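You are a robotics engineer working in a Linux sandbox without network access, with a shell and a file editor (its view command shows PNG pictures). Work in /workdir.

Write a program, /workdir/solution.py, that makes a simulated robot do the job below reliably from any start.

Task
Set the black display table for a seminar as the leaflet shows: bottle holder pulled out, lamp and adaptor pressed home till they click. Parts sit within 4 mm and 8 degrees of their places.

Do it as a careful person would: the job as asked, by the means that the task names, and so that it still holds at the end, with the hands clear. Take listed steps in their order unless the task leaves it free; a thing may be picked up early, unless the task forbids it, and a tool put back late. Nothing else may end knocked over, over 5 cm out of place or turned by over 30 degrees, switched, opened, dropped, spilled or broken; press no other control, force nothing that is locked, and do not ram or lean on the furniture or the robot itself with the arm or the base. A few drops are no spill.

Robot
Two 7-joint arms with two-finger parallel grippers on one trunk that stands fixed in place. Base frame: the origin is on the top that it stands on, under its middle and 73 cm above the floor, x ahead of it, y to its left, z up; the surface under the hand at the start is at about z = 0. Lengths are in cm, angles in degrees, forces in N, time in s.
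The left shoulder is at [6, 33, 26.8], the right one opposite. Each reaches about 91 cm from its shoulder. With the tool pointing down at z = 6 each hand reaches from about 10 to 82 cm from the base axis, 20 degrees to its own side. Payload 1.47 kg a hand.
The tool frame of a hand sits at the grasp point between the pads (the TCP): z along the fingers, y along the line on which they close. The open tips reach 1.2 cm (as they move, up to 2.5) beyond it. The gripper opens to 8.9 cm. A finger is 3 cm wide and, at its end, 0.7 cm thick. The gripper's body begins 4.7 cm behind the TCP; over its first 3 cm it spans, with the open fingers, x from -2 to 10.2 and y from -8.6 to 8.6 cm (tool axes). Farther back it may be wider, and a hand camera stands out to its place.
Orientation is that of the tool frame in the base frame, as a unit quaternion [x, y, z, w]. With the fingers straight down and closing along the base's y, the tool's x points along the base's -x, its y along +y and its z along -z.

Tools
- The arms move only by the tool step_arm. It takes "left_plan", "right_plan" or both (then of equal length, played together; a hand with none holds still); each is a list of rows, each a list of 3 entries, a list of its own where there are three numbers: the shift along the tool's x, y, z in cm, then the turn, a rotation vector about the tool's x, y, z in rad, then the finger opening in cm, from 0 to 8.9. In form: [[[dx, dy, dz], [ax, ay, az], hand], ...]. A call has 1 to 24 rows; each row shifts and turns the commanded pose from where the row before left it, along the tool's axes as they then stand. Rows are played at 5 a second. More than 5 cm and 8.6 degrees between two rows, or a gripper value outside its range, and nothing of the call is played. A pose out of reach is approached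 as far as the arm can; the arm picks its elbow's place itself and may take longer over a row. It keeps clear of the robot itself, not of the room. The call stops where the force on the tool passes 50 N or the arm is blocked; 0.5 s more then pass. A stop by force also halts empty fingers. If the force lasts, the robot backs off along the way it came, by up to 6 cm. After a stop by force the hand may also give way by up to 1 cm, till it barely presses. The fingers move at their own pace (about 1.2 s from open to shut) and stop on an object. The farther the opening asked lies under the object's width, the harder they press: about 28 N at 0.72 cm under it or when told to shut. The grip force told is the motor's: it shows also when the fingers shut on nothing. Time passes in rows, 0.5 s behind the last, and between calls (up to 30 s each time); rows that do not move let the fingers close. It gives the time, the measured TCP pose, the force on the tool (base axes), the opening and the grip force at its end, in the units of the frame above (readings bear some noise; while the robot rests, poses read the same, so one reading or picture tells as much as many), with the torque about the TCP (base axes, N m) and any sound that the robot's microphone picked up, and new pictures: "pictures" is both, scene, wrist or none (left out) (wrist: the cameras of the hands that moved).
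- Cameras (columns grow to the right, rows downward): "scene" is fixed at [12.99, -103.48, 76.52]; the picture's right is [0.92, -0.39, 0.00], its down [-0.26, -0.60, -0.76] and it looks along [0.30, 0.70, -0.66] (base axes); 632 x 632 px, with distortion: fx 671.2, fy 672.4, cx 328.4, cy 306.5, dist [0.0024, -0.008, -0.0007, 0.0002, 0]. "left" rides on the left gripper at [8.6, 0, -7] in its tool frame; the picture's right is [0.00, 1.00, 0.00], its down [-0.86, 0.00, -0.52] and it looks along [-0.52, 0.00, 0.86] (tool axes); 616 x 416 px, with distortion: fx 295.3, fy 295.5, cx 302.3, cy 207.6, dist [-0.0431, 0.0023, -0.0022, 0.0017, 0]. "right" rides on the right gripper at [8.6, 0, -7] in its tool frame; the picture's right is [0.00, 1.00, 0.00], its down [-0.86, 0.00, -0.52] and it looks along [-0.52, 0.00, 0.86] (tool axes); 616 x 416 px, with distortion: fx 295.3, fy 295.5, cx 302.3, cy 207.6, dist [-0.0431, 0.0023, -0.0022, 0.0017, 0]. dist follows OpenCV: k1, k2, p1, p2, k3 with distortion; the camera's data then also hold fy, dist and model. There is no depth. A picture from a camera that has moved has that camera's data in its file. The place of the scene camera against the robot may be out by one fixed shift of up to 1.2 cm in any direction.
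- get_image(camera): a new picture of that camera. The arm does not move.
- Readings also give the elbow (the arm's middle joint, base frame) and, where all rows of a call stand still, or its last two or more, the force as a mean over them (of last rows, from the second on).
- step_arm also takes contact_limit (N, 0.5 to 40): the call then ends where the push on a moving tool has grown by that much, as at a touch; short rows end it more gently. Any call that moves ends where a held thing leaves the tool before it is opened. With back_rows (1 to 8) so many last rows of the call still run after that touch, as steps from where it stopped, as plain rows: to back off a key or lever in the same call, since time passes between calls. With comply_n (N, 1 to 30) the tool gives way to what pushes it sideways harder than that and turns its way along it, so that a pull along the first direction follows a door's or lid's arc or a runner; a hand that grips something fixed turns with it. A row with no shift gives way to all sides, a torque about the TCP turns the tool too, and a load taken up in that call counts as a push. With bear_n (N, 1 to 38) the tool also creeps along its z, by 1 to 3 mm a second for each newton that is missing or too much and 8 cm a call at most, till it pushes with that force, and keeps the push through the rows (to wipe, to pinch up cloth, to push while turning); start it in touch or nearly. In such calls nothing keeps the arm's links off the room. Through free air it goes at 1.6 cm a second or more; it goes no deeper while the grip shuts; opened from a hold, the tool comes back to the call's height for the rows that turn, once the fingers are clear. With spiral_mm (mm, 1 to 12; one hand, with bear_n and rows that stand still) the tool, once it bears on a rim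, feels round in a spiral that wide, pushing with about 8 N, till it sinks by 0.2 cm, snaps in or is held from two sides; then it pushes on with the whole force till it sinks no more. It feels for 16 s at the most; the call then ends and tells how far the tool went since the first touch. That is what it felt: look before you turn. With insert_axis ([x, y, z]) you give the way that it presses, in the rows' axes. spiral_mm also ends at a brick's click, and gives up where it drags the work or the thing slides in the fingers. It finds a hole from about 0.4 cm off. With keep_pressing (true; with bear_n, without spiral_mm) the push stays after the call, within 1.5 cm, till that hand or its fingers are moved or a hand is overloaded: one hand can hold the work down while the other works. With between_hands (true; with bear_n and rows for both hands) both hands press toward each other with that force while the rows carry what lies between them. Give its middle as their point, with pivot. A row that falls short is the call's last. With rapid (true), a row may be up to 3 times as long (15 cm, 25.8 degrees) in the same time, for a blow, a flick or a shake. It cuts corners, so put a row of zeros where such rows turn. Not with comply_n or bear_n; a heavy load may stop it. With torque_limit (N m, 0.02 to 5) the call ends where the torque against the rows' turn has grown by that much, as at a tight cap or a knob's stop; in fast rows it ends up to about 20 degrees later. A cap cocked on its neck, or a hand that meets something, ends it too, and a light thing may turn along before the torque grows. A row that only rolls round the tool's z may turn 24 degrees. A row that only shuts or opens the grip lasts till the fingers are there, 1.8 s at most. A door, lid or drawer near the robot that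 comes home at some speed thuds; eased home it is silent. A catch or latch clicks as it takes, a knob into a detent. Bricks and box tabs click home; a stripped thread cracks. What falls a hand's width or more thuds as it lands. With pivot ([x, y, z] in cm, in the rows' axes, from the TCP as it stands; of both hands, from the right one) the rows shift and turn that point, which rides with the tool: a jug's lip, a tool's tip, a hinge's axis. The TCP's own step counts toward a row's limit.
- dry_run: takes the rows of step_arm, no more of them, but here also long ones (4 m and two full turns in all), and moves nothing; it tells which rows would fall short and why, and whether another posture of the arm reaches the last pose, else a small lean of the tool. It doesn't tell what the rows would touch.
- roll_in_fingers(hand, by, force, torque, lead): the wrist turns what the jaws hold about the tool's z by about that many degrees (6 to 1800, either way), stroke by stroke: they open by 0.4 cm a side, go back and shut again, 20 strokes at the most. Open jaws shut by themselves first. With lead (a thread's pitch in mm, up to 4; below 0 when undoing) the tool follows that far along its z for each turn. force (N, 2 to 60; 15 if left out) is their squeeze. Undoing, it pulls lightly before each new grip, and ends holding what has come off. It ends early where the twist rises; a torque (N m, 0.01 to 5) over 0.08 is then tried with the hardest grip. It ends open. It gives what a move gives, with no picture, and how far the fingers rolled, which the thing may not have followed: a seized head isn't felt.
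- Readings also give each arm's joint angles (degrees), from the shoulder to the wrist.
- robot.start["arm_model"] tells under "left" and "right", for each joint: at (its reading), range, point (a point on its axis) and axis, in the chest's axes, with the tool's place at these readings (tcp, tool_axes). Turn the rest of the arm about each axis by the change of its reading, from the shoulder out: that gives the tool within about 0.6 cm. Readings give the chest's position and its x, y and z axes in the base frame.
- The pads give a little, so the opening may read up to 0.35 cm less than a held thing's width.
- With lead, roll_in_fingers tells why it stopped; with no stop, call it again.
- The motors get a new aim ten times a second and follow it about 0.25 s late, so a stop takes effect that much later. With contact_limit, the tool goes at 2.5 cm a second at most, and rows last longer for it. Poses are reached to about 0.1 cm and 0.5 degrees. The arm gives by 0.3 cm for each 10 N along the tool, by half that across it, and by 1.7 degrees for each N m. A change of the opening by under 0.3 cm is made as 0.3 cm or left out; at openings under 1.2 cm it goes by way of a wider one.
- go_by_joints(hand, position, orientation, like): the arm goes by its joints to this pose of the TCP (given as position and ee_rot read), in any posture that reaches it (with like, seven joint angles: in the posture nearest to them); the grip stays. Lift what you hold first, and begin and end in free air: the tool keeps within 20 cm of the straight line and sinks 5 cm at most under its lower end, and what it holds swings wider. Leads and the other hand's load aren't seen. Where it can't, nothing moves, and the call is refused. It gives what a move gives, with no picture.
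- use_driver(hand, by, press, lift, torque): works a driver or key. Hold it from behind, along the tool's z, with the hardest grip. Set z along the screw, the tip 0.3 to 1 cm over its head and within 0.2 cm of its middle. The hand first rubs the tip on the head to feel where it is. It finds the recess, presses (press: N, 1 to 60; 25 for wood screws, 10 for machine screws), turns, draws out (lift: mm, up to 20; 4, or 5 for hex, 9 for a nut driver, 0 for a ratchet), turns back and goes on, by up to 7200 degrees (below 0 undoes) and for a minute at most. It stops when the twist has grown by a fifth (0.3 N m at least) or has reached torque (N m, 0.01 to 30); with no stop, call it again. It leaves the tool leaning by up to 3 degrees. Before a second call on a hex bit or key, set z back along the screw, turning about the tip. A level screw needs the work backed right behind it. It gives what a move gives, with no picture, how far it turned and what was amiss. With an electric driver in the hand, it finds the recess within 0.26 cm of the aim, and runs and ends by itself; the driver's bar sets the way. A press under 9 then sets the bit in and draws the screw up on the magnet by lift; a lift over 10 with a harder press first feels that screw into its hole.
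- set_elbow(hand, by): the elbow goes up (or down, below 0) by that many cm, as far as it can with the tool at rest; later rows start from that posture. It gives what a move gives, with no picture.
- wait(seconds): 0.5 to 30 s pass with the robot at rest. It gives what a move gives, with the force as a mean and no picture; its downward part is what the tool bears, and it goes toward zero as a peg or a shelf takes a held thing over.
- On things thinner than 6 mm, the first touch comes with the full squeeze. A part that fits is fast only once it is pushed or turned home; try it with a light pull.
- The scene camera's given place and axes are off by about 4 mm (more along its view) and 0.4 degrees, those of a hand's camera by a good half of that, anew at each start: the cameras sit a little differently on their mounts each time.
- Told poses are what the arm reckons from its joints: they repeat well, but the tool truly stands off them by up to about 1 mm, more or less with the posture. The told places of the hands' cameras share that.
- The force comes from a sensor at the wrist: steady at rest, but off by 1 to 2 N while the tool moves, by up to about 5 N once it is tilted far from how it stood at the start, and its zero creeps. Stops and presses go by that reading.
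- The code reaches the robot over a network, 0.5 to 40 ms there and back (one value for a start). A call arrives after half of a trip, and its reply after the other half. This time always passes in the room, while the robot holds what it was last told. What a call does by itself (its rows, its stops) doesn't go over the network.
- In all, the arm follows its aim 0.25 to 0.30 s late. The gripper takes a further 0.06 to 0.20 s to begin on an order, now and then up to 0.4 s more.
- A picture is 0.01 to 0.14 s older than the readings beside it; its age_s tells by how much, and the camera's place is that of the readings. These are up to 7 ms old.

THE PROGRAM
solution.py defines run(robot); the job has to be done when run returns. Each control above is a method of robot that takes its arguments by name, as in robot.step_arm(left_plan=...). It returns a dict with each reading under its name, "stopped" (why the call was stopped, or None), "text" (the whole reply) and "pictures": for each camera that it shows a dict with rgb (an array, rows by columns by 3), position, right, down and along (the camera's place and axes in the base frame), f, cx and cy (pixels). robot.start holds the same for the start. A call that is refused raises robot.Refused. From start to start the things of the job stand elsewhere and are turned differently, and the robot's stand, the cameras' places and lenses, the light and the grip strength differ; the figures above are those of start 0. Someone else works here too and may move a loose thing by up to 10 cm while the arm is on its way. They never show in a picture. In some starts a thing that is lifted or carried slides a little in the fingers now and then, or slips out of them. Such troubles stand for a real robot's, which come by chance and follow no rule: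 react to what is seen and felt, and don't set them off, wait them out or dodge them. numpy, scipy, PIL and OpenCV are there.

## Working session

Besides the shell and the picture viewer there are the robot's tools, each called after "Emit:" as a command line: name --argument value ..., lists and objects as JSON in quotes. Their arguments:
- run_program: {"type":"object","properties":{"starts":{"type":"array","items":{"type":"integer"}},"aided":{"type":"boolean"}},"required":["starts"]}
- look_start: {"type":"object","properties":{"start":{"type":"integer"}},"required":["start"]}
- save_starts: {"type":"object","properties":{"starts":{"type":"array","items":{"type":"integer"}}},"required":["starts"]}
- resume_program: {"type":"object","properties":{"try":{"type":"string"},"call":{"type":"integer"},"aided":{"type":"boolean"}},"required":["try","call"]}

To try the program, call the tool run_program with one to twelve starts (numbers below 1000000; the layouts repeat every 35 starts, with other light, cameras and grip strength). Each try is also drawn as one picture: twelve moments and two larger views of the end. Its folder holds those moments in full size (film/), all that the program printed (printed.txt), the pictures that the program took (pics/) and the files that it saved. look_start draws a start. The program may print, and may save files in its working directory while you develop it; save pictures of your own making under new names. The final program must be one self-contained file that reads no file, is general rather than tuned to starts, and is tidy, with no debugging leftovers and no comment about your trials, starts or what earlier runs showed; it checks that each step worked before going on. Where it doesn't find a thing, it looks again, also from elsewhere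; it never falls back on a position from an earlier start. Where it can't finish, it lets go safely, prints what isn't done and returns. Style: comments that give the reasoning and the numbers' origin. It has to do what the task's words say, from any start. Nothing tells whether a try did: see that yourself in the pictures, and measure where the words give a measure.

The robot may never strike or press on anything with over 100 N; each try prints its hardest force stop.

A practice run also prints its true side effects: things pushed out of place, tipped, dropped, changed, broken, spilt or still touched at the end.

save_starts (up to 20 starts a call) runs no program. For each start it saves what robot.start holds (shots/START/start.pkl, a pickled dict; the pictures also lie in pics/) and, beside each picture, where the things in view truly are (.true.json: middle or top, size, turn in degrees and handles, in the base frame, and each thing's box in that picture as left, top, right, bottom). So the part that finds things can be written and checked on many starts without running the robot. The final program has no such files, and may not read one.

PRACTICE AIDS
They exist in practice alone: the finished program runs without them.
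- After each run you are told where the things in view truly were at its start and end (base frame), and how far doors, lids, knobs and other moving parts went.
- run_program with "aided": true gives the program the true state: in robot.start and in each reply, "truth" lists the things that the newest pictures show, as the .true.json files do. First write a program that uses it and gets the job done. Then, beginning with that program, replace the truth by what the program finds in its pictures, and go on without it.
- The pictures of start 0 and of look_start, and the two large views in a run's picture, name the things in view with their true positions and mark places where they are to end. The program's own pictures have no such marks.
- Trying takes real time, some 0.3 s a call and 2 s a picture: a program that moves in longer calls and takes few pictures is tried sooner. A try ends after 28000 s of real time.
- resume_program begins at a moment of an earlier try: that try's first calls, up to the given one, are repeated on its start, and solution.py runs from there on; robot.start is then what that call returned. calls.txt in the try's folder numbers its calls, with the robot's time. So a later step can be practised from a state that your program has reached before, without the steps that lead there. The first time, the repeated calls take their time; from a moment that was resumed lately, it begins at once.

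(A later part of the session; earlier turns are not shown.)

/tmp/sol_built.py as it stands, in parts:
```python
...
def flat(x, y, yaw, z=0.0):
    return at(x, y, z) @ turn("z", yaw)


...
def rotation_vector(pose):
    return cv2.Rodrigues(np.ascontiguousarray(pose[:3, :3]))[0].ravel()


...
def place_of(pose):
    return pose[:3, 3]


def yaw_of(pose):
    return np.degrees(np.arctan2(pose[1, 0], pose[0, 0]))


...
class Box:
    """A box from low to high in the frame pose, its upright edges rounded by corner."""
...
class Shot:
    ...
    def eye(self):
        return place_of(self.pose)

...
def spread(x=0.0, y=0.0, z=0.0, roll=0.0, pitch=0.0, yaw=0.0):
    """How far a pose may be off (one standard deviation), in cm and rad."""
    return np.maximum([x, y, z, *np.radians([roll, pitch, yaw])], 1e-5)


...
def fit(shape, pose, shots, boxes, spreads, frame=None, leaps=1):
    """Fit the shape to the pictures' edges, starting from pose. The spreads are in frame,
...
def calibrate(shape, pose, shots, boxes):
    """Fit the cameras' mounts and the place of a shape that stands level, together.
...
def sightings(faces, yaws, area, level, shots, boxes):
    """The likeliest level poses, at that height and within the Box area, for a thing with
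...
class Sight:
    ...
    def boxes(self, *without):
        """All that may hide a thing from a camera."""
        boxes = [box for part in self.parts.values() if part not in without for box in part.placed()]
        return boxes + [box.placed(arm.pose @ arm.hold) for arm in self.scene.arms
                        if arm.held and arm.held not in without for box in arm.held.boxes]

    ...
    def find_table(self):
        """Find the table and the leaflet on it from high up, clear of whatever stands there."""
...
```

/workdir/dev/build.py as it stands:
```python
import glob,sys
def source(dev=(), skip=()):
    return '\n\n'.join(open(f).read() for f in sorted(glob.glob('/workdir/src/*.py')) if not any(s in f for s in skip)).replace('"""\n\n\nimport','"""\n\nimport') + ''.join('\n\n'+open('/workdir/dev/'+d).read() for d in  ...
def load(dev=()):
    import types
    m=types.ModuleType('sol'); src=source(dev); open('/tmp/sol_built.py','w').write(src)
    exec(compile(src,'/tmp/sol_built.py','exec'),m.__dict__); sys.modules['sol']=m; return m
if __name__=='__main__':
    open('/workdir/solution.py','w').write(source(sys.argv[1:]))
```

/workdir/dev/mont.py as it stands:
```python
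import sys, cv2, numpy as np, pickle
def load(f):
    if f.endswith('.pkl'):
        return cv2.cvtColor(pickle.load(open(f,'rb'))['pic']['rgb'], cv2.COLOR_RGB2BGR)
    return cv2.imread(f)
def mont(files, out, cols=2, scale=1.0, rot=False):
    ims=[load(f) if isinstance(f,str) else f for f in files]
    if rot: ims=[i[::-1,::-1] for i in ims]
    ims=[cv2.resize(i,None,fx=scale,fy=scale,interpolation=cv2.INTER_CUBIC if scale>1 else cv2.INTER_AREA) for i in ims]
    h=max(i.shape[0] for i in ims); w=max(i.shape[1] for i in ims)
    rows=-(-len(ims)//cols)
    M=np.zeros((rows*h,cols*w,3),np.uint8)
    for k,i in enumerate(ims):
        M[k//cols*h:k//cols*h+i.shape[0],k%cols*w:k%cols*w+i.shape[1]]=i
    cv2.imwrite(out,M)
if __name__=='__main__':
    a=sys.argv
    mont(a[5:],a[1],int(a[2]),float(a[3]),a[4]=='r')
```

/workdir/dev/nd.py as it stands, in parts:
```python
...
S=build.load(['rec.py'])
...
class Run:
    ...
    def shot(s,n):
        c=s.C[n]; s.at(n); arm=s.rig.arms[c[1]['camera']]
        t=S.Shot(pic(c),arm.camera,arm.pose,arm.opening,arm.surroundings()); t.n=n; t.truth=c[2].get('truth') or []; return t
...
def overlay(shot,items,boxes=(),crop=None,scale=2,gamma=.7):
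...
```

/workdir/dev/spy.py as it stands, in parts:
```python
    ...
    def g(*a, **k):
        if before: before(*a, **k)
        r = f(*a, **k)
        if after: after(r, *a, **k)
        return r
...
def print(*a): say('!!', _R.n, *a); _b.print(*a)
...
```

```bash
cd /workdir; cat src/55_motion.py; cat dev/spy.py dev/rec.py dev/sum.sh dev/case.py
```

```text
# ---------------------------------------------------------------------------
# Moving an arm
# ---------------------------------------------------------------------------

# The hand's camera: its place in the tool frame, and the way that it looks.
LENS, GAZE = np.array([8.56, 0.0, -7.0]), np.array([-0.518, 0.0, 0.856])
SWINGS = (0, 30, -30, 60, -60)   # elbow postures that are tried, as joint 3's angle
ROOM = 1.5        # cm kept from everything in joint moves, which end up to 2 degrees off in posture
SHY = 3.0         # the robot may refuse a joint move that comes nearer than this to its guard zones
SLIDE = 2.5       # how far a part may slide down in the fingers on its way
SKY = 21.0        # nothing loose is taller than the 18.2 cm post; an empty hand stays above this
CARRY = 9.0       # a part is carried low, 2 cm over the table's top, so that a fall does little harm
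# How far each joint can move the hand, cm for a rad: sets how finely a move is checked.
LEVERS = np.array([65, 65, 45, 50, 25, 30, 13.0])
# Joints 2 to 6 with the hand down, 30 cm out from the shoulder and 45 cm high: it swings over all.
TUCKED = np.radians([-28, 0, 104, 0, 104])
STIFFNESS = 30.0  # N for each cm that the arm gives along the tool


def viewpoint(like, point, distance):
    """The tool pose, turned as like, whose camera has the point in its middle."""
    pose = like.copy()
    pose[:3, 3] = point - like[:3, :3] @ (LENS + distance * GAZE)
    return pose


def stations(poses, pace, degrees=8):
    """Poses along the straight legs between the given ones, pace cm apart at most."""
    way = [poses[0]]
    for one, two in zip(poses, poses[1:]):
        distance, angle = gap(one, two)
        count = int(max(distance / pace, angle / degrees)) + 1
        way += [between(one, two, k / count) for k in range(1, count + 1)]
    return np.array(way)


class Arm:
    def __init__(self, rig, hand):
        self.rig, self.hand = rig, hand
        self.chain = Chain(rig.reading, hand)
        self.camera = Camera()
        self.asked = min(WIDE, self.opening)
        self.held = None       # the part in the hand,
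        self.hold = None       # its pose in the tool frame,
        self.width = None      # and the opening that it was taken with
        self.trail = []        # the postures by which it came to where it is

    def read(self, name):
        return self.rig.reading[f"{self.hand}_{name}"]

    @property
    def pose(self):
        pose = at(*self.read("position"))
        pose[:3, :3] = Rotation.from_quat(self.read("ee_rot")).as_matrix()
        return pose

    @property
    def joints(self):
        return np.radians(self.read("joint angles"))

    @property
    def opening(self):
        return self.read("opening")

    @property
    def force(self):
        return np.array(self.read("wrist_force"))

    @property
    def is_empty(self):
        """Whether the fingers have shut on where the held part was."""
        return self.opening < self.width - 0.4

    @property
    def other(self):
        return self.rig.arms[HANDS[self.hand == "left"]]

    def outline(self):
        """The hand and what it holds, as spheres in the tool frame."""
        spheres = hand_spheres(round(self.opening, 1))
        if not self.held:
            return spheres
        slid = inverse(self.pose) @ raised(self.pose @ self.hold, -SLIDE)
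        return np.vstack([spheres, *moved_spheres(np.array([self.hold, slid]), self.held.spheres)])

    def spheres(self):
        tool, points, axes = self.chain.forward(self.joints)
        return np.vstack([self.chain.link_spheres(points, axes), moved_spheres(tool, self.outline())])

    def surroundings(self):
        """The robot's parts that may hide things from this hand's camera, as spheres."""
        links = self.chain.link_spheres(*self.chain.forward(self.joints)[1:])
        others = self.other.spheres()
        return np.vstack([links[NEAR_LINKS], others[others[:, 3] > 1], MAST])

    def parked(self):
        """The posture in which this arm is out of the other's way: turned so far back
        that its bulging shoulder faces outward, and leaning back from the worktop."""
        return np.radians([-160, 12, 0, 70, 0, 58, 0])

    def clearances(self, postures, obstacles, outline, partner, finest=0.0):
        """For each posture: the least distance to the room or to the robot's guard zones, that to
        the latter alone, and the height of the outline's lowest point. partner is the other arm's
        spheres. Only the outline's spheres from the radius finest up count against the room."""
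        tools, points, axes = self.chain.forward(np.atleast_2d(postures))
        links, hand = self.chain.link_spheres(points, axes), moved_spheres(tools, outline)
        moving = np.concatenate([links[:, COLUMN.stop:], hand], axis=1)
        clear = obstacles.clearances(moving[:, moving[0, :, 3] >= finest]).reshape(len(moving), -1).min(axis=1)
        # The robot halts up to 2.2 cm from these spheres of its columns and mast, and up to
        # 3.3 cm from those of the other arm. A centimetre of each is left to the callers' margins.
        arm = partner[COLUMN.stop:][partner[COLUMN.stop:, 3] > 0.7]
        own = np.minimum.reduce([sphere_gaps(moving, np.vstack([MAST, partner[COLUMN]])) - 1.3,
                                 sphere_gaps(hand, links[:, COLUMN]) - 1.3, sphere_gaps(moving, arm) - 2.4,
                                 sphere_gaps(hand, links[:, NEAR_LINKS]),
                                 sphere_gaps(links[:, FAR_LINKS], links[:, :6]) + 1.5])
        return np.minimum(clear, own), own, (hand[..., 2] - hand[..., 3]).min(axis=1)

    def posture(self, poses, obstacles, outline, load=np.zeros((0, 4))):
        """Joints for the first of the tool poses, with room all round for outline and
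        load, from which the arm can slide on through the others while the other arm is
        parked. Gives the joints and the worst strain, or None."""
        loaded = np.vstack([outline, load])
        if obstacles.clearances(moved_spheres(poses[0], loaded)).min() < ROOM:
            return None
        partner = self.other.chain.link_spheres(*self.other.chain.forward(self.other.parked)[1:])
        for swing in SWINGS:
            way = [self.chain.solve(poses[0], swing)]
            for pose in poses[1:]:
                way.append(None if way[-1] is None else self.chain.follow(pose, way[-1]))
            if any(joints is None or self.chain.room(joints) < JOINT_ROOM for joints in way):
                continue
            # Further on, the hand goes near things on purpose: only its larger spheres count.
            clear, own, _ = self.clearances(way, obstacles, outline, partner, finest=3)
            if clear.min() >= 1 and self.clearances(way[0], obstacles, loaded, partner)[0][0] >= ROOM:
                return way[0], max(map(self.chain.strain, way)) + 1.5 * step_up(own.min(), SHY, 1)
        return None

    def waypoints(self, end, rise, over, sideways):
        """Copies of the posture end that are raised and drawn in, or also moved 10 cm to each
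        side. rise takes the hand to the height at which it travels, and over above all."""
        chain, tool = self.chain, self.chain.forward(end)[0]
        outward = (place_of(tool) - chain.shoulder) * [1, 1, 0]
        shifts = [lift * UP + (radius * unit(outward) - outward if radius else 0) for lift, radius in dict.fromkeys(
            [(rise, 0), (over, 0), (over + 9, 0), (rise, 32), (over, 32), (over + 9, 40), (over / 2, 28)])]
        if sideways:
            shifts += [shift for lift in (rise, over) for shift in ring(10, lift, count=6)]
        copies = [chain.follow(at(*shift) @ tool, end) for shift in shifts if length(shift) > 1]
        return ([copy for copy in copies if copy is not None and chain.room(copy) > JOINT_ROOM]
                + [np.r_[chain.sense * np.arctan2(outward[1], outward[0]), TUCKED, end[6]]])

    def route(self, goal, obstacles, sideways=False):
        """Postures that lead to goal by straight joint moves, else None. The way is
        searched through the waypoints of both ends, and the way that the arm came.
        Flying too low costs extra, and so does carrying a part high."""
        outline, partner, chain = self.outline(), self.other.spheres(), self.chain
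        height = CARRY if self.held else SKY
        nodes = [self.joints, goal]
        ends, _, lowest = self.clearances(np.array(nodes), obstacles, outline, partner)
        for end, low in zip(nodes[:2], lowest):
            nodes += self.waypoints(end, max(height + 1 - low, 0), max(SKY + 1 - low, 0), sideways)
        # The hand may have to roll before or after a long leg, rather than on it.
        most = len(nodes) + 14
        for one, two in itertools.combinations(nodes[2:], 2):
            if abs(one[6] - two[6]) > 0.5 and gap(chain.forward(one)[0], chain.forward(two)[0])[0] > 15:
                nodes += [np.r_[one[:6], two[6]], np.r_[two[:6], one[6]]][:max(0, most - len(nodes))]
        nodes += self.trail

        def price(i, j):
            span = np.abs(nodes[j] - nodes[i]) @ LEVERS
            way = np.linspace(nodes[i], nodes[j], int(span / 3) + 3)
            clear, own, low = self.clearances(way, obstacles, outline, partner)
            # An end that lies in a tight place may be left or reached, but no closer.
            need = min([ROOM] + [ends[k] - 0.15 for k in (i, j) if k < 2])
            if clear.min() < need:
                return None
            sideways = length(np.diff(chain.forward(way)[0][:, :2, 3], axis=0))
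            wrong = 12 * step_up(low[1:], height, height - 3) + bool(self.held) * np.maximum(low[1:] - height, 0) / 4
            return (25 + span + sideways @ wrong + 25 * max(0, 3.5 - clear[1:-1].min())
                    + 15 * max(0, SHY - own[1:-1].min()))

        # Lazy shortest path: a leg is checked only once its bare length makes it the best.
        queue, done = [(0.0, 0.0, True, [0])], set()
        while queue:
            _, spent, checked, path = heapq.heappop(queue)
            if path[-1] in done:
                continue
            rest = np.abs(goal - nodes[path[-1]]) @ LEVERS
            if not checked:
                cost = price(*path[-2:])
                if cost is not None:
                    heapq.heappush(queue, (spent + cost + rest, spent + cost, True, path))
                continue
            if path[-1] == 1:
                return [nodes[i] for i in path[1:]]
            done.add(path[-1])
            for j in set(range(len(nodes))) - done:
                guess = 25 + (np.abs(nodes[j] - nodes[path[-1]]) + np.abs(goal - nodes[j])) @ LEVERS
                heapq.heappush(queue, (spent + guess, spent, False, path + [j]))
        return None

    def travel(self, goal, obstacles):
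        """Go to the posture goal through free air."""
        way = self.route(goal, obstacles) or self.route(goal, obstacles, sideways=True)
        if way is None:
            raise Blocked(f"no free way for the {self.hand} arm")
        self.trail = [self.joints, *way]
        for node in way:
            # Hops of 45 degrees at most keep the robot's own joint move on the checked line.
            start = self.joints
            hops = int(np.abs(node - start)[:6].max() / np.radians(45)) + 1
            for joints in np.linspace(start, node, hops + 1)[1:]:
                self.hop(joints)

    def hop(self, joints):
        """One straight joint move. If the robot will not make it, rows trace the same line."""
        tool = self.chain.forward(joints)[0]
        try:
            stopped = self.rig.call("go_by_joints", hand=self.hand, position=place_of(tool).tolist(),
                                    orientation=Rotation.from_matrix(tool[:3, :3]).as_quat().tolist(),
                                    like=np.degrees(joints).tolist())["stopped"]
        except Blocked:
            count = int(np.degrees(np.abs(joints - self.joints)).max() / 6) + 2
            stopped = self.slide(*self.chain.forward(np.linspace(self.joints, joints, count)[1:])[0])
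        if stopped and "force" in stopped:
            raise Struck(f"the {self.hand} hand hit something")
        if stopped or gap(self.pose, tool)[0] > 1.5:
            raise Blocked(f"the {self.hand} arm did not arrive: {stopped}")

    @property
    def is_parked(self):
        return np.abs(self.joints - self.parked).max() < 0.15

    def park(self, obstacles):
        if not self.is_parked:
            self.travel(self.parked, obstacles)

    def play(self, rows, **options):
        """Play rows, as many calls as they take. Gives why they stopped, or None."""
        for first in range(0, len(rows), 24):
            reply = self.rig.call("step_arm", **{f"{self.hand}_plan": rows[first:first + 24]}, **options)
            if reply["stopped"]:
                return reply["stopped"]
        return None

    def slide(self, *poses, pace=2.0, opening=None, **options):
        """Move the tool along straight lines through the poses, pace cm a row,
        while the fingers go evenly to opening."""
        way = stations([self.pose, *poses], pace, min(3 * pace + 1, 8))
        steps = [inverse(one) @ two for one, two in zip(way, way[1:])]
        openings = np.linspace(self.asked, self.asked if opening is None else opening, len(way))[1:]
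        self.asked = float(openings[-1])
        stopped = self.play([[place_of(step).tolist(), rotation_vector(step).tolist(), float(opening)]
                             for step, opening in zip(steps, openings)], **options)
        if not stopped and gap(self.pose, way[-1])[0] > 1.0:
            raise Blocked(f"the {self.hand} hand fell short of its aim")
        return stopped

    def nudge(self, shift):
        """Shift the aim of a hand that bears on something, and so may not follow."""
        self.play([[(shift @ self.pose[:3, :3]).tolist(), [0, 0, 0], self.asked]])

    def stand(self, count=1, **options):
        return self.play([[[0, 0, 0], [0, 0, 0], self.asked]] * count, **options)

    def grip(self, opening):
        opening = float(np.clip(opening, 0, WIDE))
        if abs(opening - self.asked) > 0.1:
            self.asked = opening
            self.stand()

    def look(self):
        # The arm trails its aim by 0.3 s and a picture is up to 0.14 s old: let it settle.
        self.rig.call("wait", seconds=0.5)
        picture = self.rig.call("get_image", camera=self.hand)["pictures"][self.hand]
        return Shot(picture, self.camera, self.pose, self.opening, self.surroundings())


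class Rig:
    """The robot, with its newest readings and the sounds that it has heard."""

    def __init__(self, robot):
        self.robot, self.reading = robot, dict(robot.start)
        self.clicks = 0
        self.arms = {hand: Arm(self, hand) for hand in HANDS}

    def call(self, control, **arguments):
        try:
            reply = getattr(self.robot, control)(**arguments)
        except self.robot.Refused as refusal:
            raise Blocked(f"{control} was refused: {refusal}") from refusal
        self.reading.update(reply)
        self.clicks += any(sound in str(reply.get("heard")) for sound in ("snap", "click"))
        return reply
# ---- development only: logging against the truth (never fed back into the program)
import traceback as _tb
NAMES = {'pen block':'pen block','adaptor':'mains adaptor','lamp post':'lamp post','lamp head':'lamp head','bottle':'small bottle','tablet':'display tablet','phone':'phone',
  'first marker':'board marker','second marker':'board marker','adaptor rest':'adaptor rest'}
_R = None; _fits = []
def _err(name, pose, frame=None):
    ts = [t for t in _R.last if t['name'] == NAMES.get(name)] or [t for t in _R.all[::-1] if t['name'] == NAMES.get(name)][:2 if 'marker' in name else 1]
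    if not ts or pose is None: return ''
    t = min(ts, key=lambda t: length(np.array(t['centre']) - place_of(pose)))
    d = place_of(pose) - t['centre']
    if frame is not None: d = d @ frame[:3, :3]
    dy = (yaw_of(pose) - t['yaw'] + 45) % 90 - 45 if name not in ('bottle', 'first marker', 'second marker') else 0
    return 'err %s yaw %.1f tilt %s' % (np.round(d, 2).tolist(), dy, t['tilt'])
def _wrap(cls, name, after=None, before=None):
    f = getattr(cls, name) if cls else globals()[name]
    def g(*a, **k):
        if before: before(*a, **k)
        r = f(*a, **k)
        if after: after(r, *a, **k)
        return r
    setattr(cls, name, g) if cls else globals().__setitem__(name, g)
_notes = []
def _note(kind, part, arm, **k):
    _notes.append(dict(kind=kind, part=part.name, n=_R.n, hand=arm.hand, held=arm.held and arm.held.name, hold=None if arm.hold is None else arm.hold.copy(),
        poses={n: None if p.pose is None else p.pose.copy() for n, p in _job.scene.parts.items()}, cams={a.hand: (a.camera.error, a.camera.gain) for a in _job.scene.arms}, **k))
_wrap(None, 'fit', lambda r, *a, **k: _fits.append(r))
_sup = lambda i=-1: '%.2f/%d' % _fits[i][1:]
_wrap(Sight, 'check', lambda r, s, part, arm: say(' ', _R.n, 'check', part.name, r, _sup(), _err(part.name, part.pose) or place_of(inverse(s.table.pose) @ part.pose)), lambda s, part, arm: _note('check', part, arm))
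_held = lambda arm: ('moved', place_of(arm.hold) - place_of(_notes[-1]['hold']), 'ang', gap(arm.hold, _notes[-1]['hold'])[1], _err(arm.held.name, arm.pose @ arm.hold, arm.pose))
_wrap(Sight, 'in_hand', lambda r, s, arm, shot: say(' ', _R.n, 'hand', _sup(-5), '%.2f' % max(f.support for f in _fits[-4:]), *_held(arm)), lambda s, arm, shot: _note('hand', arm.held, arm))
_wrap(Sight, 'settle_hold', lambda r, s, arm: say(' ', _R.n, 'rest', _sup(), *_held(arm)), lambda s, arm: _note('check', arm.held, arm))
_wrap(Sight, 'confirm', lambda r, s, seat, arm: (say(' ', _R.n, 'confirm', seat.part.name, r, _sup(), 'off %.2f %.1f' % seat.part.offset(seat.rest), _err(seat.part.name, seat.part.pose)), _note('confirm', seat.part, arm)))
_wrap(Sight, 'aim', lambda r, s, arm, seat: say('      shift', r, _sup(), *([_err(arm.held.name, arm.pose @ arm.hold, arm.pose)] if seat.leans else [])), lambda s, arm, seat: seat.leans and _note('hand', arm.held, arm))
_wrap(Sight, 'locate', lambda r, s, part, shots, fallen=False: say(' ', _R.n, 'locate', part.name, len(shots), r and (np.round(place_of(inverse(s.table.pose) @ part.pose), 1).tolist(), 'up', np.round(part.pose[2, :3], 2).tolist()), _err(part.name, part.pose)))
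_wrap(Sight, 'tell_ends', lambda r, s, part: say(' ', _R.n, 'ends', part.name, yaw_of(part.pose), _R.truth.get(NAMES[part.name], {}).get('yaw')))
_wrap(Job, 'install', None, lambda s, seat: say('==', seat.part.name, _R.n, s.rig.reading.get('clock'), 'cpu', _time.process_time()))
_wrap(Job, 'pull_holder', None, lambda s: say('== pull', _R.n))
_wrap(Job, 'close_in', None, lambda s, plan, part: say('  plan', part.name, plan.arm.hand, plan.cost, 'width', plan.grip.width, 'tilt', np.degrees(np.arccos(-(part.pose @ plan.grip.tool)[2, 2]))))
_wrap(Job, 'insert', lambda r, s, arm, seat, alike, grope: say(' ', _R.n, 'insert', r, 'off', place_of(arm.pose @ arm.hold) - place_of(seat.pose)))
_wrap(Arm, 'play', lambda r, arm, rows, **o: 'spiral_mm' in o and say('      SPIRAL', place_of(arm.pose)))
_wrap(Job, 'try_length', lambda r, s, arm, *a: say(' ', _R.n, 'LENGTH', place_of(arm.hold) - place_of(_notes[-1]['hold'])))
_wrap(Sight, 'missing', lambda r, s, shots, parts: r and say('  MISSING', [p.name for p in r]))
_wrap(Job, 'let_go', None, lambda s, arm: say('  LETGO', arm.held.name, arm.is_empty, place_of(arm.pose)))
_wrap(Scene, 'detour', lambda r, s, seat: say('  detour', seat.part.name, r and (round(r[0], 1), np.round(place_of(r[1].pose), 1).tolist())))
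_wrap(Job, 'drag', lambda r, s, part: say('  DRAG', part.name, r))
_wrap(Scene, 'plan_drag', lambda r, s, part: r and say('  dragplan', r[0].hand, carry(inverse(s.table.pose), place_of(r[2])), r[2][:3, 2], place_of(r[3]) - place_of(r[2])))
def print(*a): say('!!', _R.n, *a); _b.print(*a)
def _judge():
    h = [t for t in _R.all if t['name'] == 'display table bottle holder']
    if not h: return
    _R.get_image(camera='scene'); tb = flat(h[0]['centre'][0] - 5.8, h[0]['centre'][1] - HOLDER_Y, 0); out = []
    for name, seat in _job.scene.seats.items():
        if 'second' in name: continue
        for t in [t for t in _R.last if t['name'] == NAMES[name]] or [t for t in _R.all if t['name'] == NAMES[name]][-1:]:
            out.append('%s %s y%d t%d' % (name.split()[-1][:4], np.round(carry(inverse(tb), t['centre']), 1).tolist(), t['yaw'], t['tilt']))
    say('JUDGE', '; '.join(out).replace(', ', ','))
def run(robot):
    global _R, _job
    _R = Recorder(robot); _job = Job(_R)
    try: _job.run(); _judge()
    except Exception: say(_tb.format_exc()); raise
    finally: _pickle.dump(_notes, open('notes.pkl', 'wb')); say('END', _job.rig.reading.get('clock'), 'cpu', _time.process_time())
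# ---- development only: recorder
import pickle as _pickle, builtins as _b, time as _time
_log = None
def say(*a):
    global _log
    _log = _log or open('log.txt', 'w')
    _b.print(*[np.round(x, 2).tolist() if isinstance(x, np.ndarray) else (round(float(x), 2) if isinstance(x, (float, np.floating)) else x) for x in a], file=_log, flush=True)
class Recorder:
    def __init__(s, robot):
        s.r = robot; s.Refused = robot.Refused; s.start = robot.start; s.f = open('calls.pkl', 'wb'); s.n = 0; s.truth = {}; s.all = []; s.last = []
        s.keep('start', {}, robot.start)
    def keep(s, name, a, r):
        d = dict(r)
        d['pictures'] = {c: {**p, 'rgb': cv2.imencode('.png', p['rgb'], [cv2.IMWRITE_PNG_COMPRESSION, 1])[1]} for c, p in (r.get('pictures') or {}).items()}
        _pickle.dump((name, a, d), s.f); s.f.flush()
        if r.get('truth') and r.get('pictures'): s.last = r['truth']; s.all += r['truth']
        for t in r.get('truth') or []: s.truth[t['name']] = t
    def __getattr__(s, name):
        def f(**a):
            try: r = getattr(s.r, name)(**a)
            except s.Refused as e:
                _pickle.dump((name, a, str(e)), s.f); say('   REFUSED', name, str(e)); raise
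            s.n += 1; s.keep(name, a, r)
            extra = [l for l in r['text'].split('\n') if not l.startswith(('clock', 'left_', 'right_', 'chest', 'left joints', 'right joints', 'pictures', 'taken', 'head pan'))]
            extra = [l.replace('the force on the tool changed by as much as was asked; the commanded pose now lies on the row\'s line, as far along as the tool got', 'TOUCH') for l in extra]
            if extra: say('   #', s.n, name, r.get('clock'), ' | '.join(extra)[:420])
            return r
        return f
def tpose(t):
    return flat(t['centre'][0], t['centre'][1], t['yaw'], t['centre'][2])
#!/bin/bash
# short digest of runs
for d in "$@"; do echo "## $(basename $d) $(grep END $d/log.txt)"
grep -E "^!!|DROPPED|dragplan|GAVEUP|LETGO|LENGTH|MISSING|detour|REFUSED|Error|SPIRAL|insert False|confirm.*False|check.*False|heard: .*thud|force stop|locate.*tilt [1-9]|^== " $d/log.txt | sed -E 's/^== ([a-z ]+) [0-9]+ .*/=\1/; s/ +SPIRAL.*/sp/; s/; the commanded pose.*//; s/ +REFUSED.*/REF/; s/the (left|right) arm did not arrive: stopped \((left|right) hand\): //; s/, /,/g' | cut -c1-150 | awk '/^=|^sp|^REF/{printf "%s ",$0; next}{printf "\n   %s\n",$0}' | grep -v "^$"; echo
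grep -E "^ +[0-9]+ hand" $d/log.txt | sed -E 's/^ +([0-9]+) .*moved \[([^]]*)\] ang ([0-9.]+) err \[([^]]*)\].*/\1,\2,\3,\4/' | awk -F, '{if ($4*$4>0.05||$6*$6+$7*$7+$8*$8>0.07) printf "(#%s dz%s a%s e%s%s%s) ", $1,$4,$5,$6,$7,$8}'
grep JUDGE $d/log.txt | sed -E 's/ y-?[0-9]+ t[0-3];/;/g' | cut -c1-260; done | grep -v "^$"
"""case.py run n_drop [why]: relocate the fallen part from that run's pictures, plan, explain"""
from nd import *
import re
def names(sc,*wo): return ['worktop']+[p.name for p in sc.parts.values() if p not in wo for b in p.placed()]+['sur%d'%i for i in range(len(S.SURROUNDINGS))]
def setup(run,n):
    R=Run(run); L=open(R.d+'/log.txt').read().split('\n'); sc=R.sc
    note=[x for x in R.notes if x['n']<n][-1]; R.restore(note); part=sc.parts[note['part']]
    if part.is_thin and part.stands_at(S.STAND): part.stand=part.pose
    for a in sc.arms: a.held=None
    m=[int(l.split()[0]) for l in L if re.match(r' +\d+ locate '+part.name,l) and int(l.split()[0])>n][0]
    for s in sc.seats.values(): s.clicked=True
    shots=[R.shot(k) for k in R.pics if n<k<=m and R.C[k][1]['camera']!='scene']
    return R,sc,part,shots
def why(sc,part,seat,count=400):
    ob=sc.obstacles(part); N=names(sc,part); tally={}; shift=sc.way_out(part); print('shift',shift)
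    for g in part.stance.grips[:count]:
        T=part.pose@g.tool
        c=ob.clearances(S.moved_spheres(S.stations([S.raised(T,9,part.up),T],1.2),S.hand_spheres(round(g.width+1.2,1)))).min(0)
        bad=[N[i] for i in np.argsort(c)[:2] if c[i]<(0.15 if i<2 else 0.35)]
        if not bad:
            for arm in sc.arms:
                t=sc.way_to_take(arm,part,g,shift,ob); l=t and sc.way_to_leave(arm,seat,S.inverse(g.tool),g.width,sc.beside(seat))
                bad.append(arm.hand[0]+(':take' if not t else ':leave' if not l else ':OK'))
        tally.setdefault(' '.join(bad),[]).append(round(g.cost,1))
    for k,v in tally.items(): print('  ',k,len(v),'mincost',min(v))
if __name__=='__main__':
    R,sc,part,shots=setup(sys.argv[1],int(sys.argv[2])); t0=time.time()
    ok=R.si.locate(part,shots,True); tb=S.inverse(sc.table.pose)
    ts=[t for s in shots for t in s.truth if t['name']==NAMES[part.name]]
    print('found',ok and (S.carry(tb,S.place_of(part.pose)),part.pose[2,:3],round(S.yaw_of(part.pose))),'true',ts and (S.carry(tb,ts[-1]['centre']),ts[-1]['yaw'],ts[-1]['tilt']),'table at',S.place_of(sc.table.pose),'%.0fs'%(time.time()-t0))
    if ok:
        if part.tell: print('tell',[round(sum(part.tell(part.pose@f,s,R.si.boxes(part)) for s in shots),1) for f in part.flips])
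        seat=sc.seats[part.name]; p=sc.plan(seat); d=sc.detour(seat); print('plan',p and p.cost,'detour',d and d[0],'%.0fs'%(time.time()-t0))
        if not p and not d: g=sc.plan_drag(part); print('drag',g and (g[0].hand,S.carry(tb,S.place_of(g[2])),g[2][:3,2],S.place_of(g[3])-S.place_of(g[2])),'%.0fs'%(time.time()-t0))
        if len(sys.argv)>3: why(sc,part,seat)
    mont([overlay(s,[(part.shape,part.pose,(0,0,255))] if ok else [],R.si.boxes(part),crop=(ts[-1]['centre'],110),scale=2) for s in shots[:4]],'/workdir/v/a.png',4)
```

```bash
cd /workdir; export OMP_NUM_THREADS=1 OPENBLAS_NUM_THREADS=1; head -20 runs/027_start347/log.txt | cut -c1-200; cat > dev/cal1.py <<'E'
"""cal1.py run : look at the first calibration in detail"""
from nd import *
d=sys.argv[1]
R=Run(d); hs=[t for c in R.C if isinstance(c[2],dict) for t in c[2].get('truth') or [] if t['name']=='display table bottle holder']
h=hs[0]['centre']; T=S.flat(h[0]-5.8,h[1]-18.35,0); n0=int([l for l in open(R.d+'/log.txt') if ' locate ' in l][0].split()[0])
for a in R.sc.arms: a.camera.error=np.eye(4); a.camera.gain=None
shots=[R.shot(k) for k in R.pics if k<=n0]
R.si.take=lambda *a,q=[shots[:2],[],[]]:q.pop(0)
R.si.find_table(); tb=R.sc.table; P0=tb.pose; B=R.si.boxes(tb)
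print('first',S.place_of(P0)-S.place_of(T),S.yaw_of(P0))
for s in shots:
    f=S.fit(tb.shape,P0,[s],B,S.spread(1,1,yaw=1.5),leaps=3); g=S.fit(tb.shape,T,[s],B,S.spread(.5,.5,yaw=1),leaps=3)
    print(s.n,R.C[s.n][1]['camera'],'wide',S.place_of(f.pose)-S.place_of(T),'%.2f %.2f %d'%(S.yaw_of(f.pose),f.support,f.count),'| from truth',S.place_of(g.pose)-S.place_of(T),'%.2f %.2f %d'%(S.yaw_of(g.pose),g.support,g.count))
P=S.calibrate(tb.shape,P0,shots,B); print('cal',S.place_of(P)-S.place_of(T),S.yaw_of(P))
for a in R.sc.arms: print(a.hand,S.place_of(a.camera.error),np.degrees(S.rotation_vector(a.camera.error)))
print([round(S.fit(tb.shape,P,[s],B,S.spread(.02,.02,yaw=.02),leaps=0).support,2) for s in shots])
mont([overlay(s,[(tb.shape,P,(0,0,255))],B,scale=1) for s in shots],'/workdir/v/a.png',3)
E
cd dev; python3 cal1.py 027_start347
```

```text
  54 locate tablet 10 False 
  54 locate phone 10 False 
  54 locate bottle 10 ([-18.4, 22.1, 8.3], 'up', [0.0, 0.0, 1.0]) err [-0.18, 0.14, -0.0] yaw 0.0 tilt 0
  54 locate first marker 10 ([12.3, 30.9, 7.1], 'up', [0.0, -0.0, 1.0]) err [0.25, 0.17, -0.0] yaw 0.0 tilt 0
  54 locate second marker 10 ([13.9, 36.7, 7.1], 'up', [0.0, -0.0, 1.0]) err [0.26, 0.14, -0.0] yaw 0.0 tilt 0
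  54 locate lamp post 10 ([21.3, 28.4, 9.7], 'up', [-0.0, 0.0, 1.0]) err [0.5, 0.22, -0.0] yaw 0.9 tilt 0
  54 locate pen block 10 False 
  54 locate lamp head 10 ([-18.7, -22.6, 1.0], 'up', [-0.0, 0.0, 1.0]) err [-0.02, -1.06, 0.0] yaw -0.5 tilt 0
  54 locate adaptor 10 False 
  75 locate tablet 14 False 
  75 locate phone 14 ([2.2, -36.8, 8.2], 'up', [0.0, -0.0, 1.0]) err [-0.93, -0.4, 0.0] yaw -2.1 tilt 0
  75 locate pen block 14 False 
  75 locate adaptor 14 False 
  97 locate tablet 18 False 
  97 locate pen block 18 False 
  97 locate adaptor 18 False 
  118 locate tablet 22 False 
  118 locate pen block 22 False 
  118 locate adaptor 22 False 
  140 locate tablet 26 False 
first [-0.11  3.26 -0.  ] 0.1621383995689119
7 left wide [-0.4   4.13 -0.  ] 0.27 0.52 145 | from truth [-0.4   0.11 -0.  ] 0.26 1.00 111
20 right wide [-0.06  2.17 -0.  ] -0.06 0.74 281 | from truth [-0.06 -0.36 -0.  ] -0.05 1.00 274
24 right wide [-0.15  3.63 -0.  ] -0.13 0.57 205 | from truth [-0.16  0.15 -0.  ] -0.05 1.00 221
27 right wide [0.05 0.12 0.  ] -0.08 0.91 334 | from truth [0.05 0.12 0.  ] -0.08 0.91 334
30 right wide [ 0.17  3.42 -0.  ] -0.16 0.60 334 | from truth [ 0.17 -0.13  0.  ] -0.15 0.93 334
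33 right wide [ 0.09  3.13 -0.  ] -0.07 0.62 226 | from truth [ 0.09 -0.17 -0.  ] -0.06 0.99 258
44 left wide [ 0.03  3.28 -0.  ] 0.02 0.20 51 | from truth [ 0.02  0.1  -0.  ] -0.02 1.00 20
47 left wide [ 0.12  2.28 -0.  ] -0.09 0.65 334 | from truth [0.11 0.39 0.  ] -0.13 0.98 330
50 left wide [-0.23  0.31  0.  ] -0.11 0.99 287 | from truth [-0.23  0.31  0.  ] -0.11 0.99 287
54 left wide [-0.28  3.29  0.  ] -0.34 0.59 232 | from truth [-0.3   0.19  0.  ] -0.32 0.99 201
cal [ 0.1   1.09 -0.  ] -0.32452229417916906
left [-0.12 -0.14 -0.11] [-0.14  0.81  0.35]
right [-0.87 -0.52  0.49] [-0.82 -0.14  0.2 ]
[0.41, 0.68, 0.13, 1.0, 0.24, 0.6, 0.01, 0.68, 0.72, 0.42]
```

```bash
cd /workdir/dev; export OMP_NUM_THREADS=1 OPENBLAS_NUM_THREADS=1; cat > cal2.py <<'E'
"""cal2.py part nparts: first table sighting for all recorded runs"""
from nd import *
runs=[d for d in sorted(glob.glob('/workdir/runs/0*')) if glob.glob(d+'/notes.pkl') and int(d.split('/')[-1][:3])>=12]
runs=list({d.split('start')[-1]:d for d in runs}.values())
for d in runs[int(sys.argv[1])::int(sys.argv[2])]:
    try:
        R=Run(d); hs=[t for c in R.C if isinstance(c[2],dict) for t in c[2].get('truth') or [] if t['name']=='display table bottle holder']
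        h=hs[0]['centre']; T=S.flat(h[0]-5.8,h[1]-18.35,0); n0=int([l for l in open(d+'/log.txt') if ' locate ' in l][0].split()[0])
    except Exception as e: continue
    for a in R.sc.arms: a.camera.error=np.eye(4); a.camera.gain=None
    shots=[R.shot(k) for k in R.pics[:2]]; tb=R.sc.table
    seen=S.sightings(tb.shape.faces, range(-15, 16, 3), S.Box((0, -75, 0), (60, 55, 0)), 0, shots, [])
    out=[]
    for p,m in seen:
        f=S.fit(tb.shape,p,shots,[],S.spread(.8,.8,yaw=1.5),leaps=3)
        out+=['|',(S.place_of(p)-S.place_of(T))[:2].round(1),'%.0f m%.2f'%(S.yaw_of(p),m),'->',(S.place_of(f.pose)-S.place_of(T))[:2].round(1),'%.2f'%f.support]
    print(d[-12:],*out,flush=True)
E
(python3 cal2.py 0 2 > /tmp/c0.txt & python3 cal2.py 1 2 > /tmp/c1.txt; wait); cat /tmp/c0.txt /tmp/c1.txt | cut -c1-170 | sed 's/  */ /g' | awk '{print substr($0,1,130)}'
```

```text
/015_start47 | [-0.3 -0.1] 0 m0.48 -> [-0.2 0. ] 0.89 | [1.8 1.6] -9 m0.38 -> [-0.2 0. ] 0.86 | [-2.4 -1.8] 9 m0.37 -> [-0.1 -0.2]
/015_start67 | [-0.7 2.7] 0 m0.28 -> [-0.3 2.8] 0.65 | [-0.7 -0.6] 0 m0.27 -> [-0.3 -0.3] 0.97
/018_start71 | [-0.3 -0.1] 0 m0.47 -> [-0.1 -0.2] 1.00 | [-2. -2.2] 9 m0.37 -> [-0.1 -0.2] 1.00 | [1.8 1.6] -9 m0.36 -> [ 0. -0.1]
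/017_start81 | [-0.3 0. ] 0 m0.45 -> [-0.2 0.1] 0.99 | [-2. -2.1] 9 m0.40 -> [-0.2 0.1] 0.99 | [1.8 1.7] -9 m0.36 -> [-0.2 0.1] 0.
/020_start88 | [-0.3 -0.1] 0 m0.49 -> [-0.1 -0.2] 1.00 | [-2. -2.2] 9 m0.38 -> [-1.2 -1.4] 0.35 | [1.8 1.6] -9 m0.37 -> [-0.1 -0.2
/018_start55 | [-0.3 -0.1] 0 m0.54 -> [-0.3 0. ] 1.00 | [-2. -2.2] 9 m0.42 -> [-1.3 -1.1] 0.38 | [1.3 2. ] -9 m0.41 -> [-0.2 0.1] 
019_start141 | [-0.3 0.3] 0 m0.45 -> [-0.4 0.3] 0.60 | [-2. -1.8] 9 m0.37 -> [-1.9 -1.6] 0.25 | [1.8 2. ] -9 m0.36 -> [-0. 0.6] 0.
021_start188 | [-0.3 0. ] 0 m0.46 -> [-0.1 0.1] 0.90 | [-2. -2.1] 9 m0.38 -> [-1.3 -1.5] 0.29 | [1.8 1.7] -9 m0.36 -> [-0.1 0.1] 0
021_start190 | [-0.3 -0.4] 0 m0.44 -> [-0.2 -0.2] 0.97 | [-2. -2.5] 12 m0.38 -> [-1.5 -1.5] 0.30 | [1.8 1.3] -9 m0.35 -> [-0.2 -0.
021_start194 | [-0.3 0.1] 0 m0.45 -> [-0.1 0.3] 0.88 | [-2. -2.4] 12 m0.38 -> [-1.3 -1.4] 0.29 | [1.8 1.8] -9 m0.38 -> [-0.1 0.3] 
021_start197 | [-0.3 -0.4] 0 m0.45 -> [-0.2 -0.2] 0.99 | [-2. -2.5] 12 m0.39 -> [-1.5 -1.6] 0.33 | [1.8 1.3] -9 m0.37 -> [-0.2 -0.
021_start199 | [-0.3 -0.4] 0 m0.45 -> [-0.2 -0.2] 0.89 | [-2. -2.5] 12 m0.37 -> [-1.5 -1.5] 0.30 | [1.4 1.7] -9 m0.34 -> [-0.2 -0.
021_start202 | [-0.3 -0. ] 0 m0.43 -> [-0. -0.] 0.63 | [-2. -2.1] 9 m0.40 -> [-0.4 -0.3] 0.57 | [1.8 1.7] -9 m0.38 -> [0.4 0.8] 0.
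022_start204 | [-0.3 -0.3] 0 m0.46 -> [-0.1 -0.2] 0.63 | [1.3 1.8] -9 m0.40 -> [-0.6 0. ] 0.62 | [-2.4 -2. ] 9 m0.37 -> [-0.2 -0.2
022_start206 | [-0.3 -0.4] 0 m0.45 -> [-0. -0.2] 0.82 | [-2. -2.9] 12 m0.38 -> [-1.4 -1.6] 0.30 | [1.8 1.3] -9 m0.37 -> [ 0. -0.2]
022_start209 | [-0.3 -0.1] 0 m0.49 -> [-0.4 -0.1] 0.94 | [-2. -2.2] 9 m0.37 -> [-0.4 -0.1] 0.91 | [1.4 2. ] -9 m0.35 -> [-0.4 -0.1
022_start213 | [-0.3 -0.2] 0 m0.41 -> [-0.4 -0. ] 0.79 | [-0.3 2.3] 0 m0.34 -> [-0.4 -0. ] 0.79 | [0.1 4.8] -3 m0.28 -> [-0.4 3.4]
024_start215 | [-0.7 -0.4] 0 m0.45 -> [-0.4 -0.4] 0.99 | [-2.4 -2.9] 12 m0.39 -> [-1.6 -1.7] 0.34 | [1.4 1.3] -9 m0.37 -> [-0.4 -0
024_start217 | [-0.3 0. ] 0 m0.44 -> [-0. 0.3] 1.00 | [-2. -2.1] 12 m0.39 -> [-1.3 -1.1] 0.30 | [1.4 2.1] -9 m0.36 -> [-0. 0.3] 1.
026_start300 | [-0.3 -0.1] 0 m0.51 -> [-0.2 -0.1] 1.00 | [-2. -2.2] 9 m0.42 -> [-1.3 -1.3] 0.33 | [1.8 1.6] -9 m0.40 -> [-0.2 -0.1
026_start310 | [-0.7 -0.8] 0 m0.41 -> [-0.7 -0.8] 0.49 | [-2.4 -2.9] 9 m0.35 -> [-2. -2.] 0.24 | [1.4 0.9] -9 m0.34 -> [-0.2 -0.2]
027_start316 | [-0.3 -0.5] 0 m0.45 -> [ 0.1 -0.3] 0.69 | [-2. -2.6] 12 m0.37 -> [-1.6 -2.1] 0.27 | [1.8 1.1] -9 m0.35 -> [-0.1 0.1
027_start318 | [-0.3 -0.2] 0 m0.41 -> [-0.4 -0.3] 0.94 | [-0.3 2.3] 0 m0.34 -> [-0.4 -0.2] 0.94 | [-2.4 -1.9] 9 m0.28 -> [-1.6 -1.
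027_start328 | [ 0.1 -0.4] 0 m0.46 -> [ 0.1 -0.2] 0.99 | [-2. -2.5] 12 m0.37 -> [-1.3 -1.5] 0.31 | [1.8 1.7] -9 m0.37 -> [ 0.1 -0.
027_start333 | [-0.7 -0.1] 0 m0.49 -> [-0.4 -0. ] 1.00 | [-2.4 -2.2] 12 m0.38 -> [-1.6 -1.4] 0.33 | [1.4 1.6] -9 m0.37 -> [-0.4 0.
027_start336 | [-0.3 0.3] 0 m0.45 -> [-0.3 -0.3] 0.85 | [-2. -1.8] 9 m0.41 -> [-1.5 -0.7] 0.29 | [1.8 2. ] -9 m0.39 -> [0. 0.1] 0.
027_start347 | [-0.3 3.2] 0 m0.25 -> [-0.1 3.3] 0.56
/015_start61 | [-0.7 -0.8] 3 m0.42 -> [-0.2 -0.1] 0.96 | [-2.4 -2.9] 12 m0.37 -> [-1.4 -1.2] 0.31 | [1.4 1.3] -9 m0.37 -> [-0.2 -0
020_start102 | [-0.7 2.7] 0 m0.28 -> [-0.3 2.4] 0.70 | [-0.7 -0.2] 0 m0.28 -> [-0.3 0.1] 0.96 | [1.4 4.4] -9 m0.25 -> [-0.3 4. ] 0
/018_start80 | [-0.3 0. ] 0 m0.44 -> [-0.1 0.1] 0.93 | [-2. -2.5] 12 m0.38 -> [-1.4 -1.5] 0.34 | [1.8 1.7] -9 m0.34 -> [-0.1 0.2] 
/016_start82 | [ 0.1 -0.5] 0 m0.47 -> [ 0. -0.5] 1.00 | [-1.6 -2.6] 9 m0.38 -> [ 0. -0.5] 1.00 | [1.8 1.6] -9 m0.37 -> [ 0.1 -0.4]
/020_start52 | [-0.4 0.5] 0 m0.49 -> [-0.3 0.3] 1.00 | [1.7 2.1] -9 m0.40 -> [-0.3 0.3] 1.00 | [-2.1 -1.6] 9 m0.39 -> [-1.3 -0.9] 
019_start137 | [-0.3 2.7] 0 m0.28 -> [0.2 2.2] 0.70 | [-0.3 -0.2] 0 m0.27 -> [ 0.2 -0.2] 0.93
019_start150 | [-0.7 -0.4] 0 m0.45 -> [-0.4 -0.1] 0.96 | [-2.4 -2.9] 12 m0.38 -> [-1.9 -1.5] 0.33 | [1.4 1.3] -9 m0.35 -> [-0.4 -0
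021_start189 | [-0.3 0. ] 0 m0.42 -> [-0.1 0.2] 0.87 | [-1.6 -2.5] 9 m0.38 -> [-1.4 -1.2] 0.29 | [1.8 1.7] -9 m0.34 -> [-0.1 0.2] 
021_start191 | [-0.3 -0.4] 0 m0.44 -> [-0.1 -0.1] 0.89 | [-2. -2.5] 12 m0.40 -> [-1.9 -1.8] 0.25 | [1.8 1.3] -9 m0.36 -> [-0.1 -0.
021_start196 | [-0.3 -0.1] 0 m0.47 -> [-0.1 -0.1] 1.00 | [1.8 1.6] -9 m0.42 -> [-0. -0.1] 0.91 | [-2. -2.2] 9 m0.41 -> [-0.1 -0.2]
021_start198 | [-0.3 -0.1] 0 m0.46 -> [-0.1 -0. ] 1.00 | [-2. -2.2] 12 m0.38 -> [-1.1 -1.2] 0.36 | [1.8 1.6] -9 m0.38 -> [-0.1 -0.
021_start200 | [-0.7 -0.4] 0 m0.46 -> [-0.5 -0.1] 0.99 | [1. 1.7] -9 m0.38 -> [-0.5 -0.1] 0.99 | [-2.4 -2.5] 9 m0.38 -> [-1.7 -1.3
021_start203 | [-0.7 0. ] 0 m0.46 -> [-0.5 -0.3] 0.88 | [1.4 1.7] -9 m0.38 -> [-0.4 -0.2] 0.75 | [-2.4 -2.1] 9 m0.37 -> [-0.5 -0.3
022_start205 | [-0.3 0. ] 0 m0.47 -> [-0.2 -0. ] 0.81 | [-2. -2.1] 9 m0.40 -> [-0.3 -0.1] 0.82 | [1.8 1.7] -12 m0.36 -> [1.7 1.8] 
023_start208
022_start212 | [-0.7 -0.4] 0 m0.42 -> [-0.2 -0.2] 0.98 | [1.4 1.3] -9 m0.37 -> [-0.2 -0.2] 0.98 | [-2. -2.9] 12 m0.37 -> [-2. -1.9
022_start214 | [-0.7 -0.8] 3 m0.43 -> [0.2 0.1] 0.65 | [1.4 0.9] -6 m0.39 -> [0.2 0.1] 0.66 | [-2.4 -2.9] 12 m0.37 -> [-1.5 -1.9] 
024_start216 | [-0.3 -0.4] 0 m0.44 -> [ 0.1 -0.1] 0.66 | [-2. -2.9] 12 m0.39 -> [-1.4 -2.1] 0.27 | [1.8 1.3] -9 m0.33 -> [ 0.1 -0.
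024_start218 | [-0.8 -1.2] 6 m0.40 -> [-0.3 0. ] 0.63 | [0.9 0.9] -6 m0.36 -> [0.2 0.2] 0.59 | [-2.4 -3.3] 15 m0.36 -> [-2. -2.1] 
026_start306 | [-0.7 0. ] 0 m0.41 -> [-0.5 0.2] 0.83 | [-2.4 -2.5] 12 m0.37 -> [-1.6 -1.1] 0.27 | [1.4 1.7] -9 m0.36 -> [-0.3 0.3]
027_start315 | [-0.3 0.2] 0 m0.34 -> [-0.2 0.2] 0.87 | [-0.3 2.7] 0 m0.33 -> [-0.2 0.2] 0.87
027_start317 | [-0.7 -1.2] 3 m0.40 -> [ 0.1 -0.2] 0.59 | [1. 0.9] -6 m0.37 -> [ 0.1 -0.2] 0.59 | [-2.4 -3.3] 12 m0.35 -> [-2. -2.7
027_start325 | [-0.7 -0.4] 0 m0.44 -> [-0.1 -0.3] 0.67 | [-2. -2.9] 12 m0.38 -> [-1.8 -2. ] 0.26 | [1.4 1.3] -9 m0.35 -> [-0.2 -0.
027_start332 | [ 0. -0.4] 0 m0.47 -> [ 0.1 -0.1] 0.69 | [2.1 1.3] -9 m0.40 -> [0.3 0. ] 0.67 | [-2.1 -2.5] 12 m0.38 -> [-0.9 -1.3]
027_start335 | [ 0.1 -0.1] 0 m0.52 -> [-0. 0.1] 1.00 | [-2. -1.8] 9 m0.42 -> [-0. 0.1] 1.00 | [1.8 2. ] -9 m0.40 -> [-0. 0.1] 1.00
027_start342 | [ 0.1 -0. ] 0 m0.45 -> [0. 0.1] 1.00 | [-1.6 -2.1] 9 m0.40 -> [0. 0.1] 1.00 | [2.2 1.7] -9 m0.38 -> [0. 0.1] 1.00 |
```

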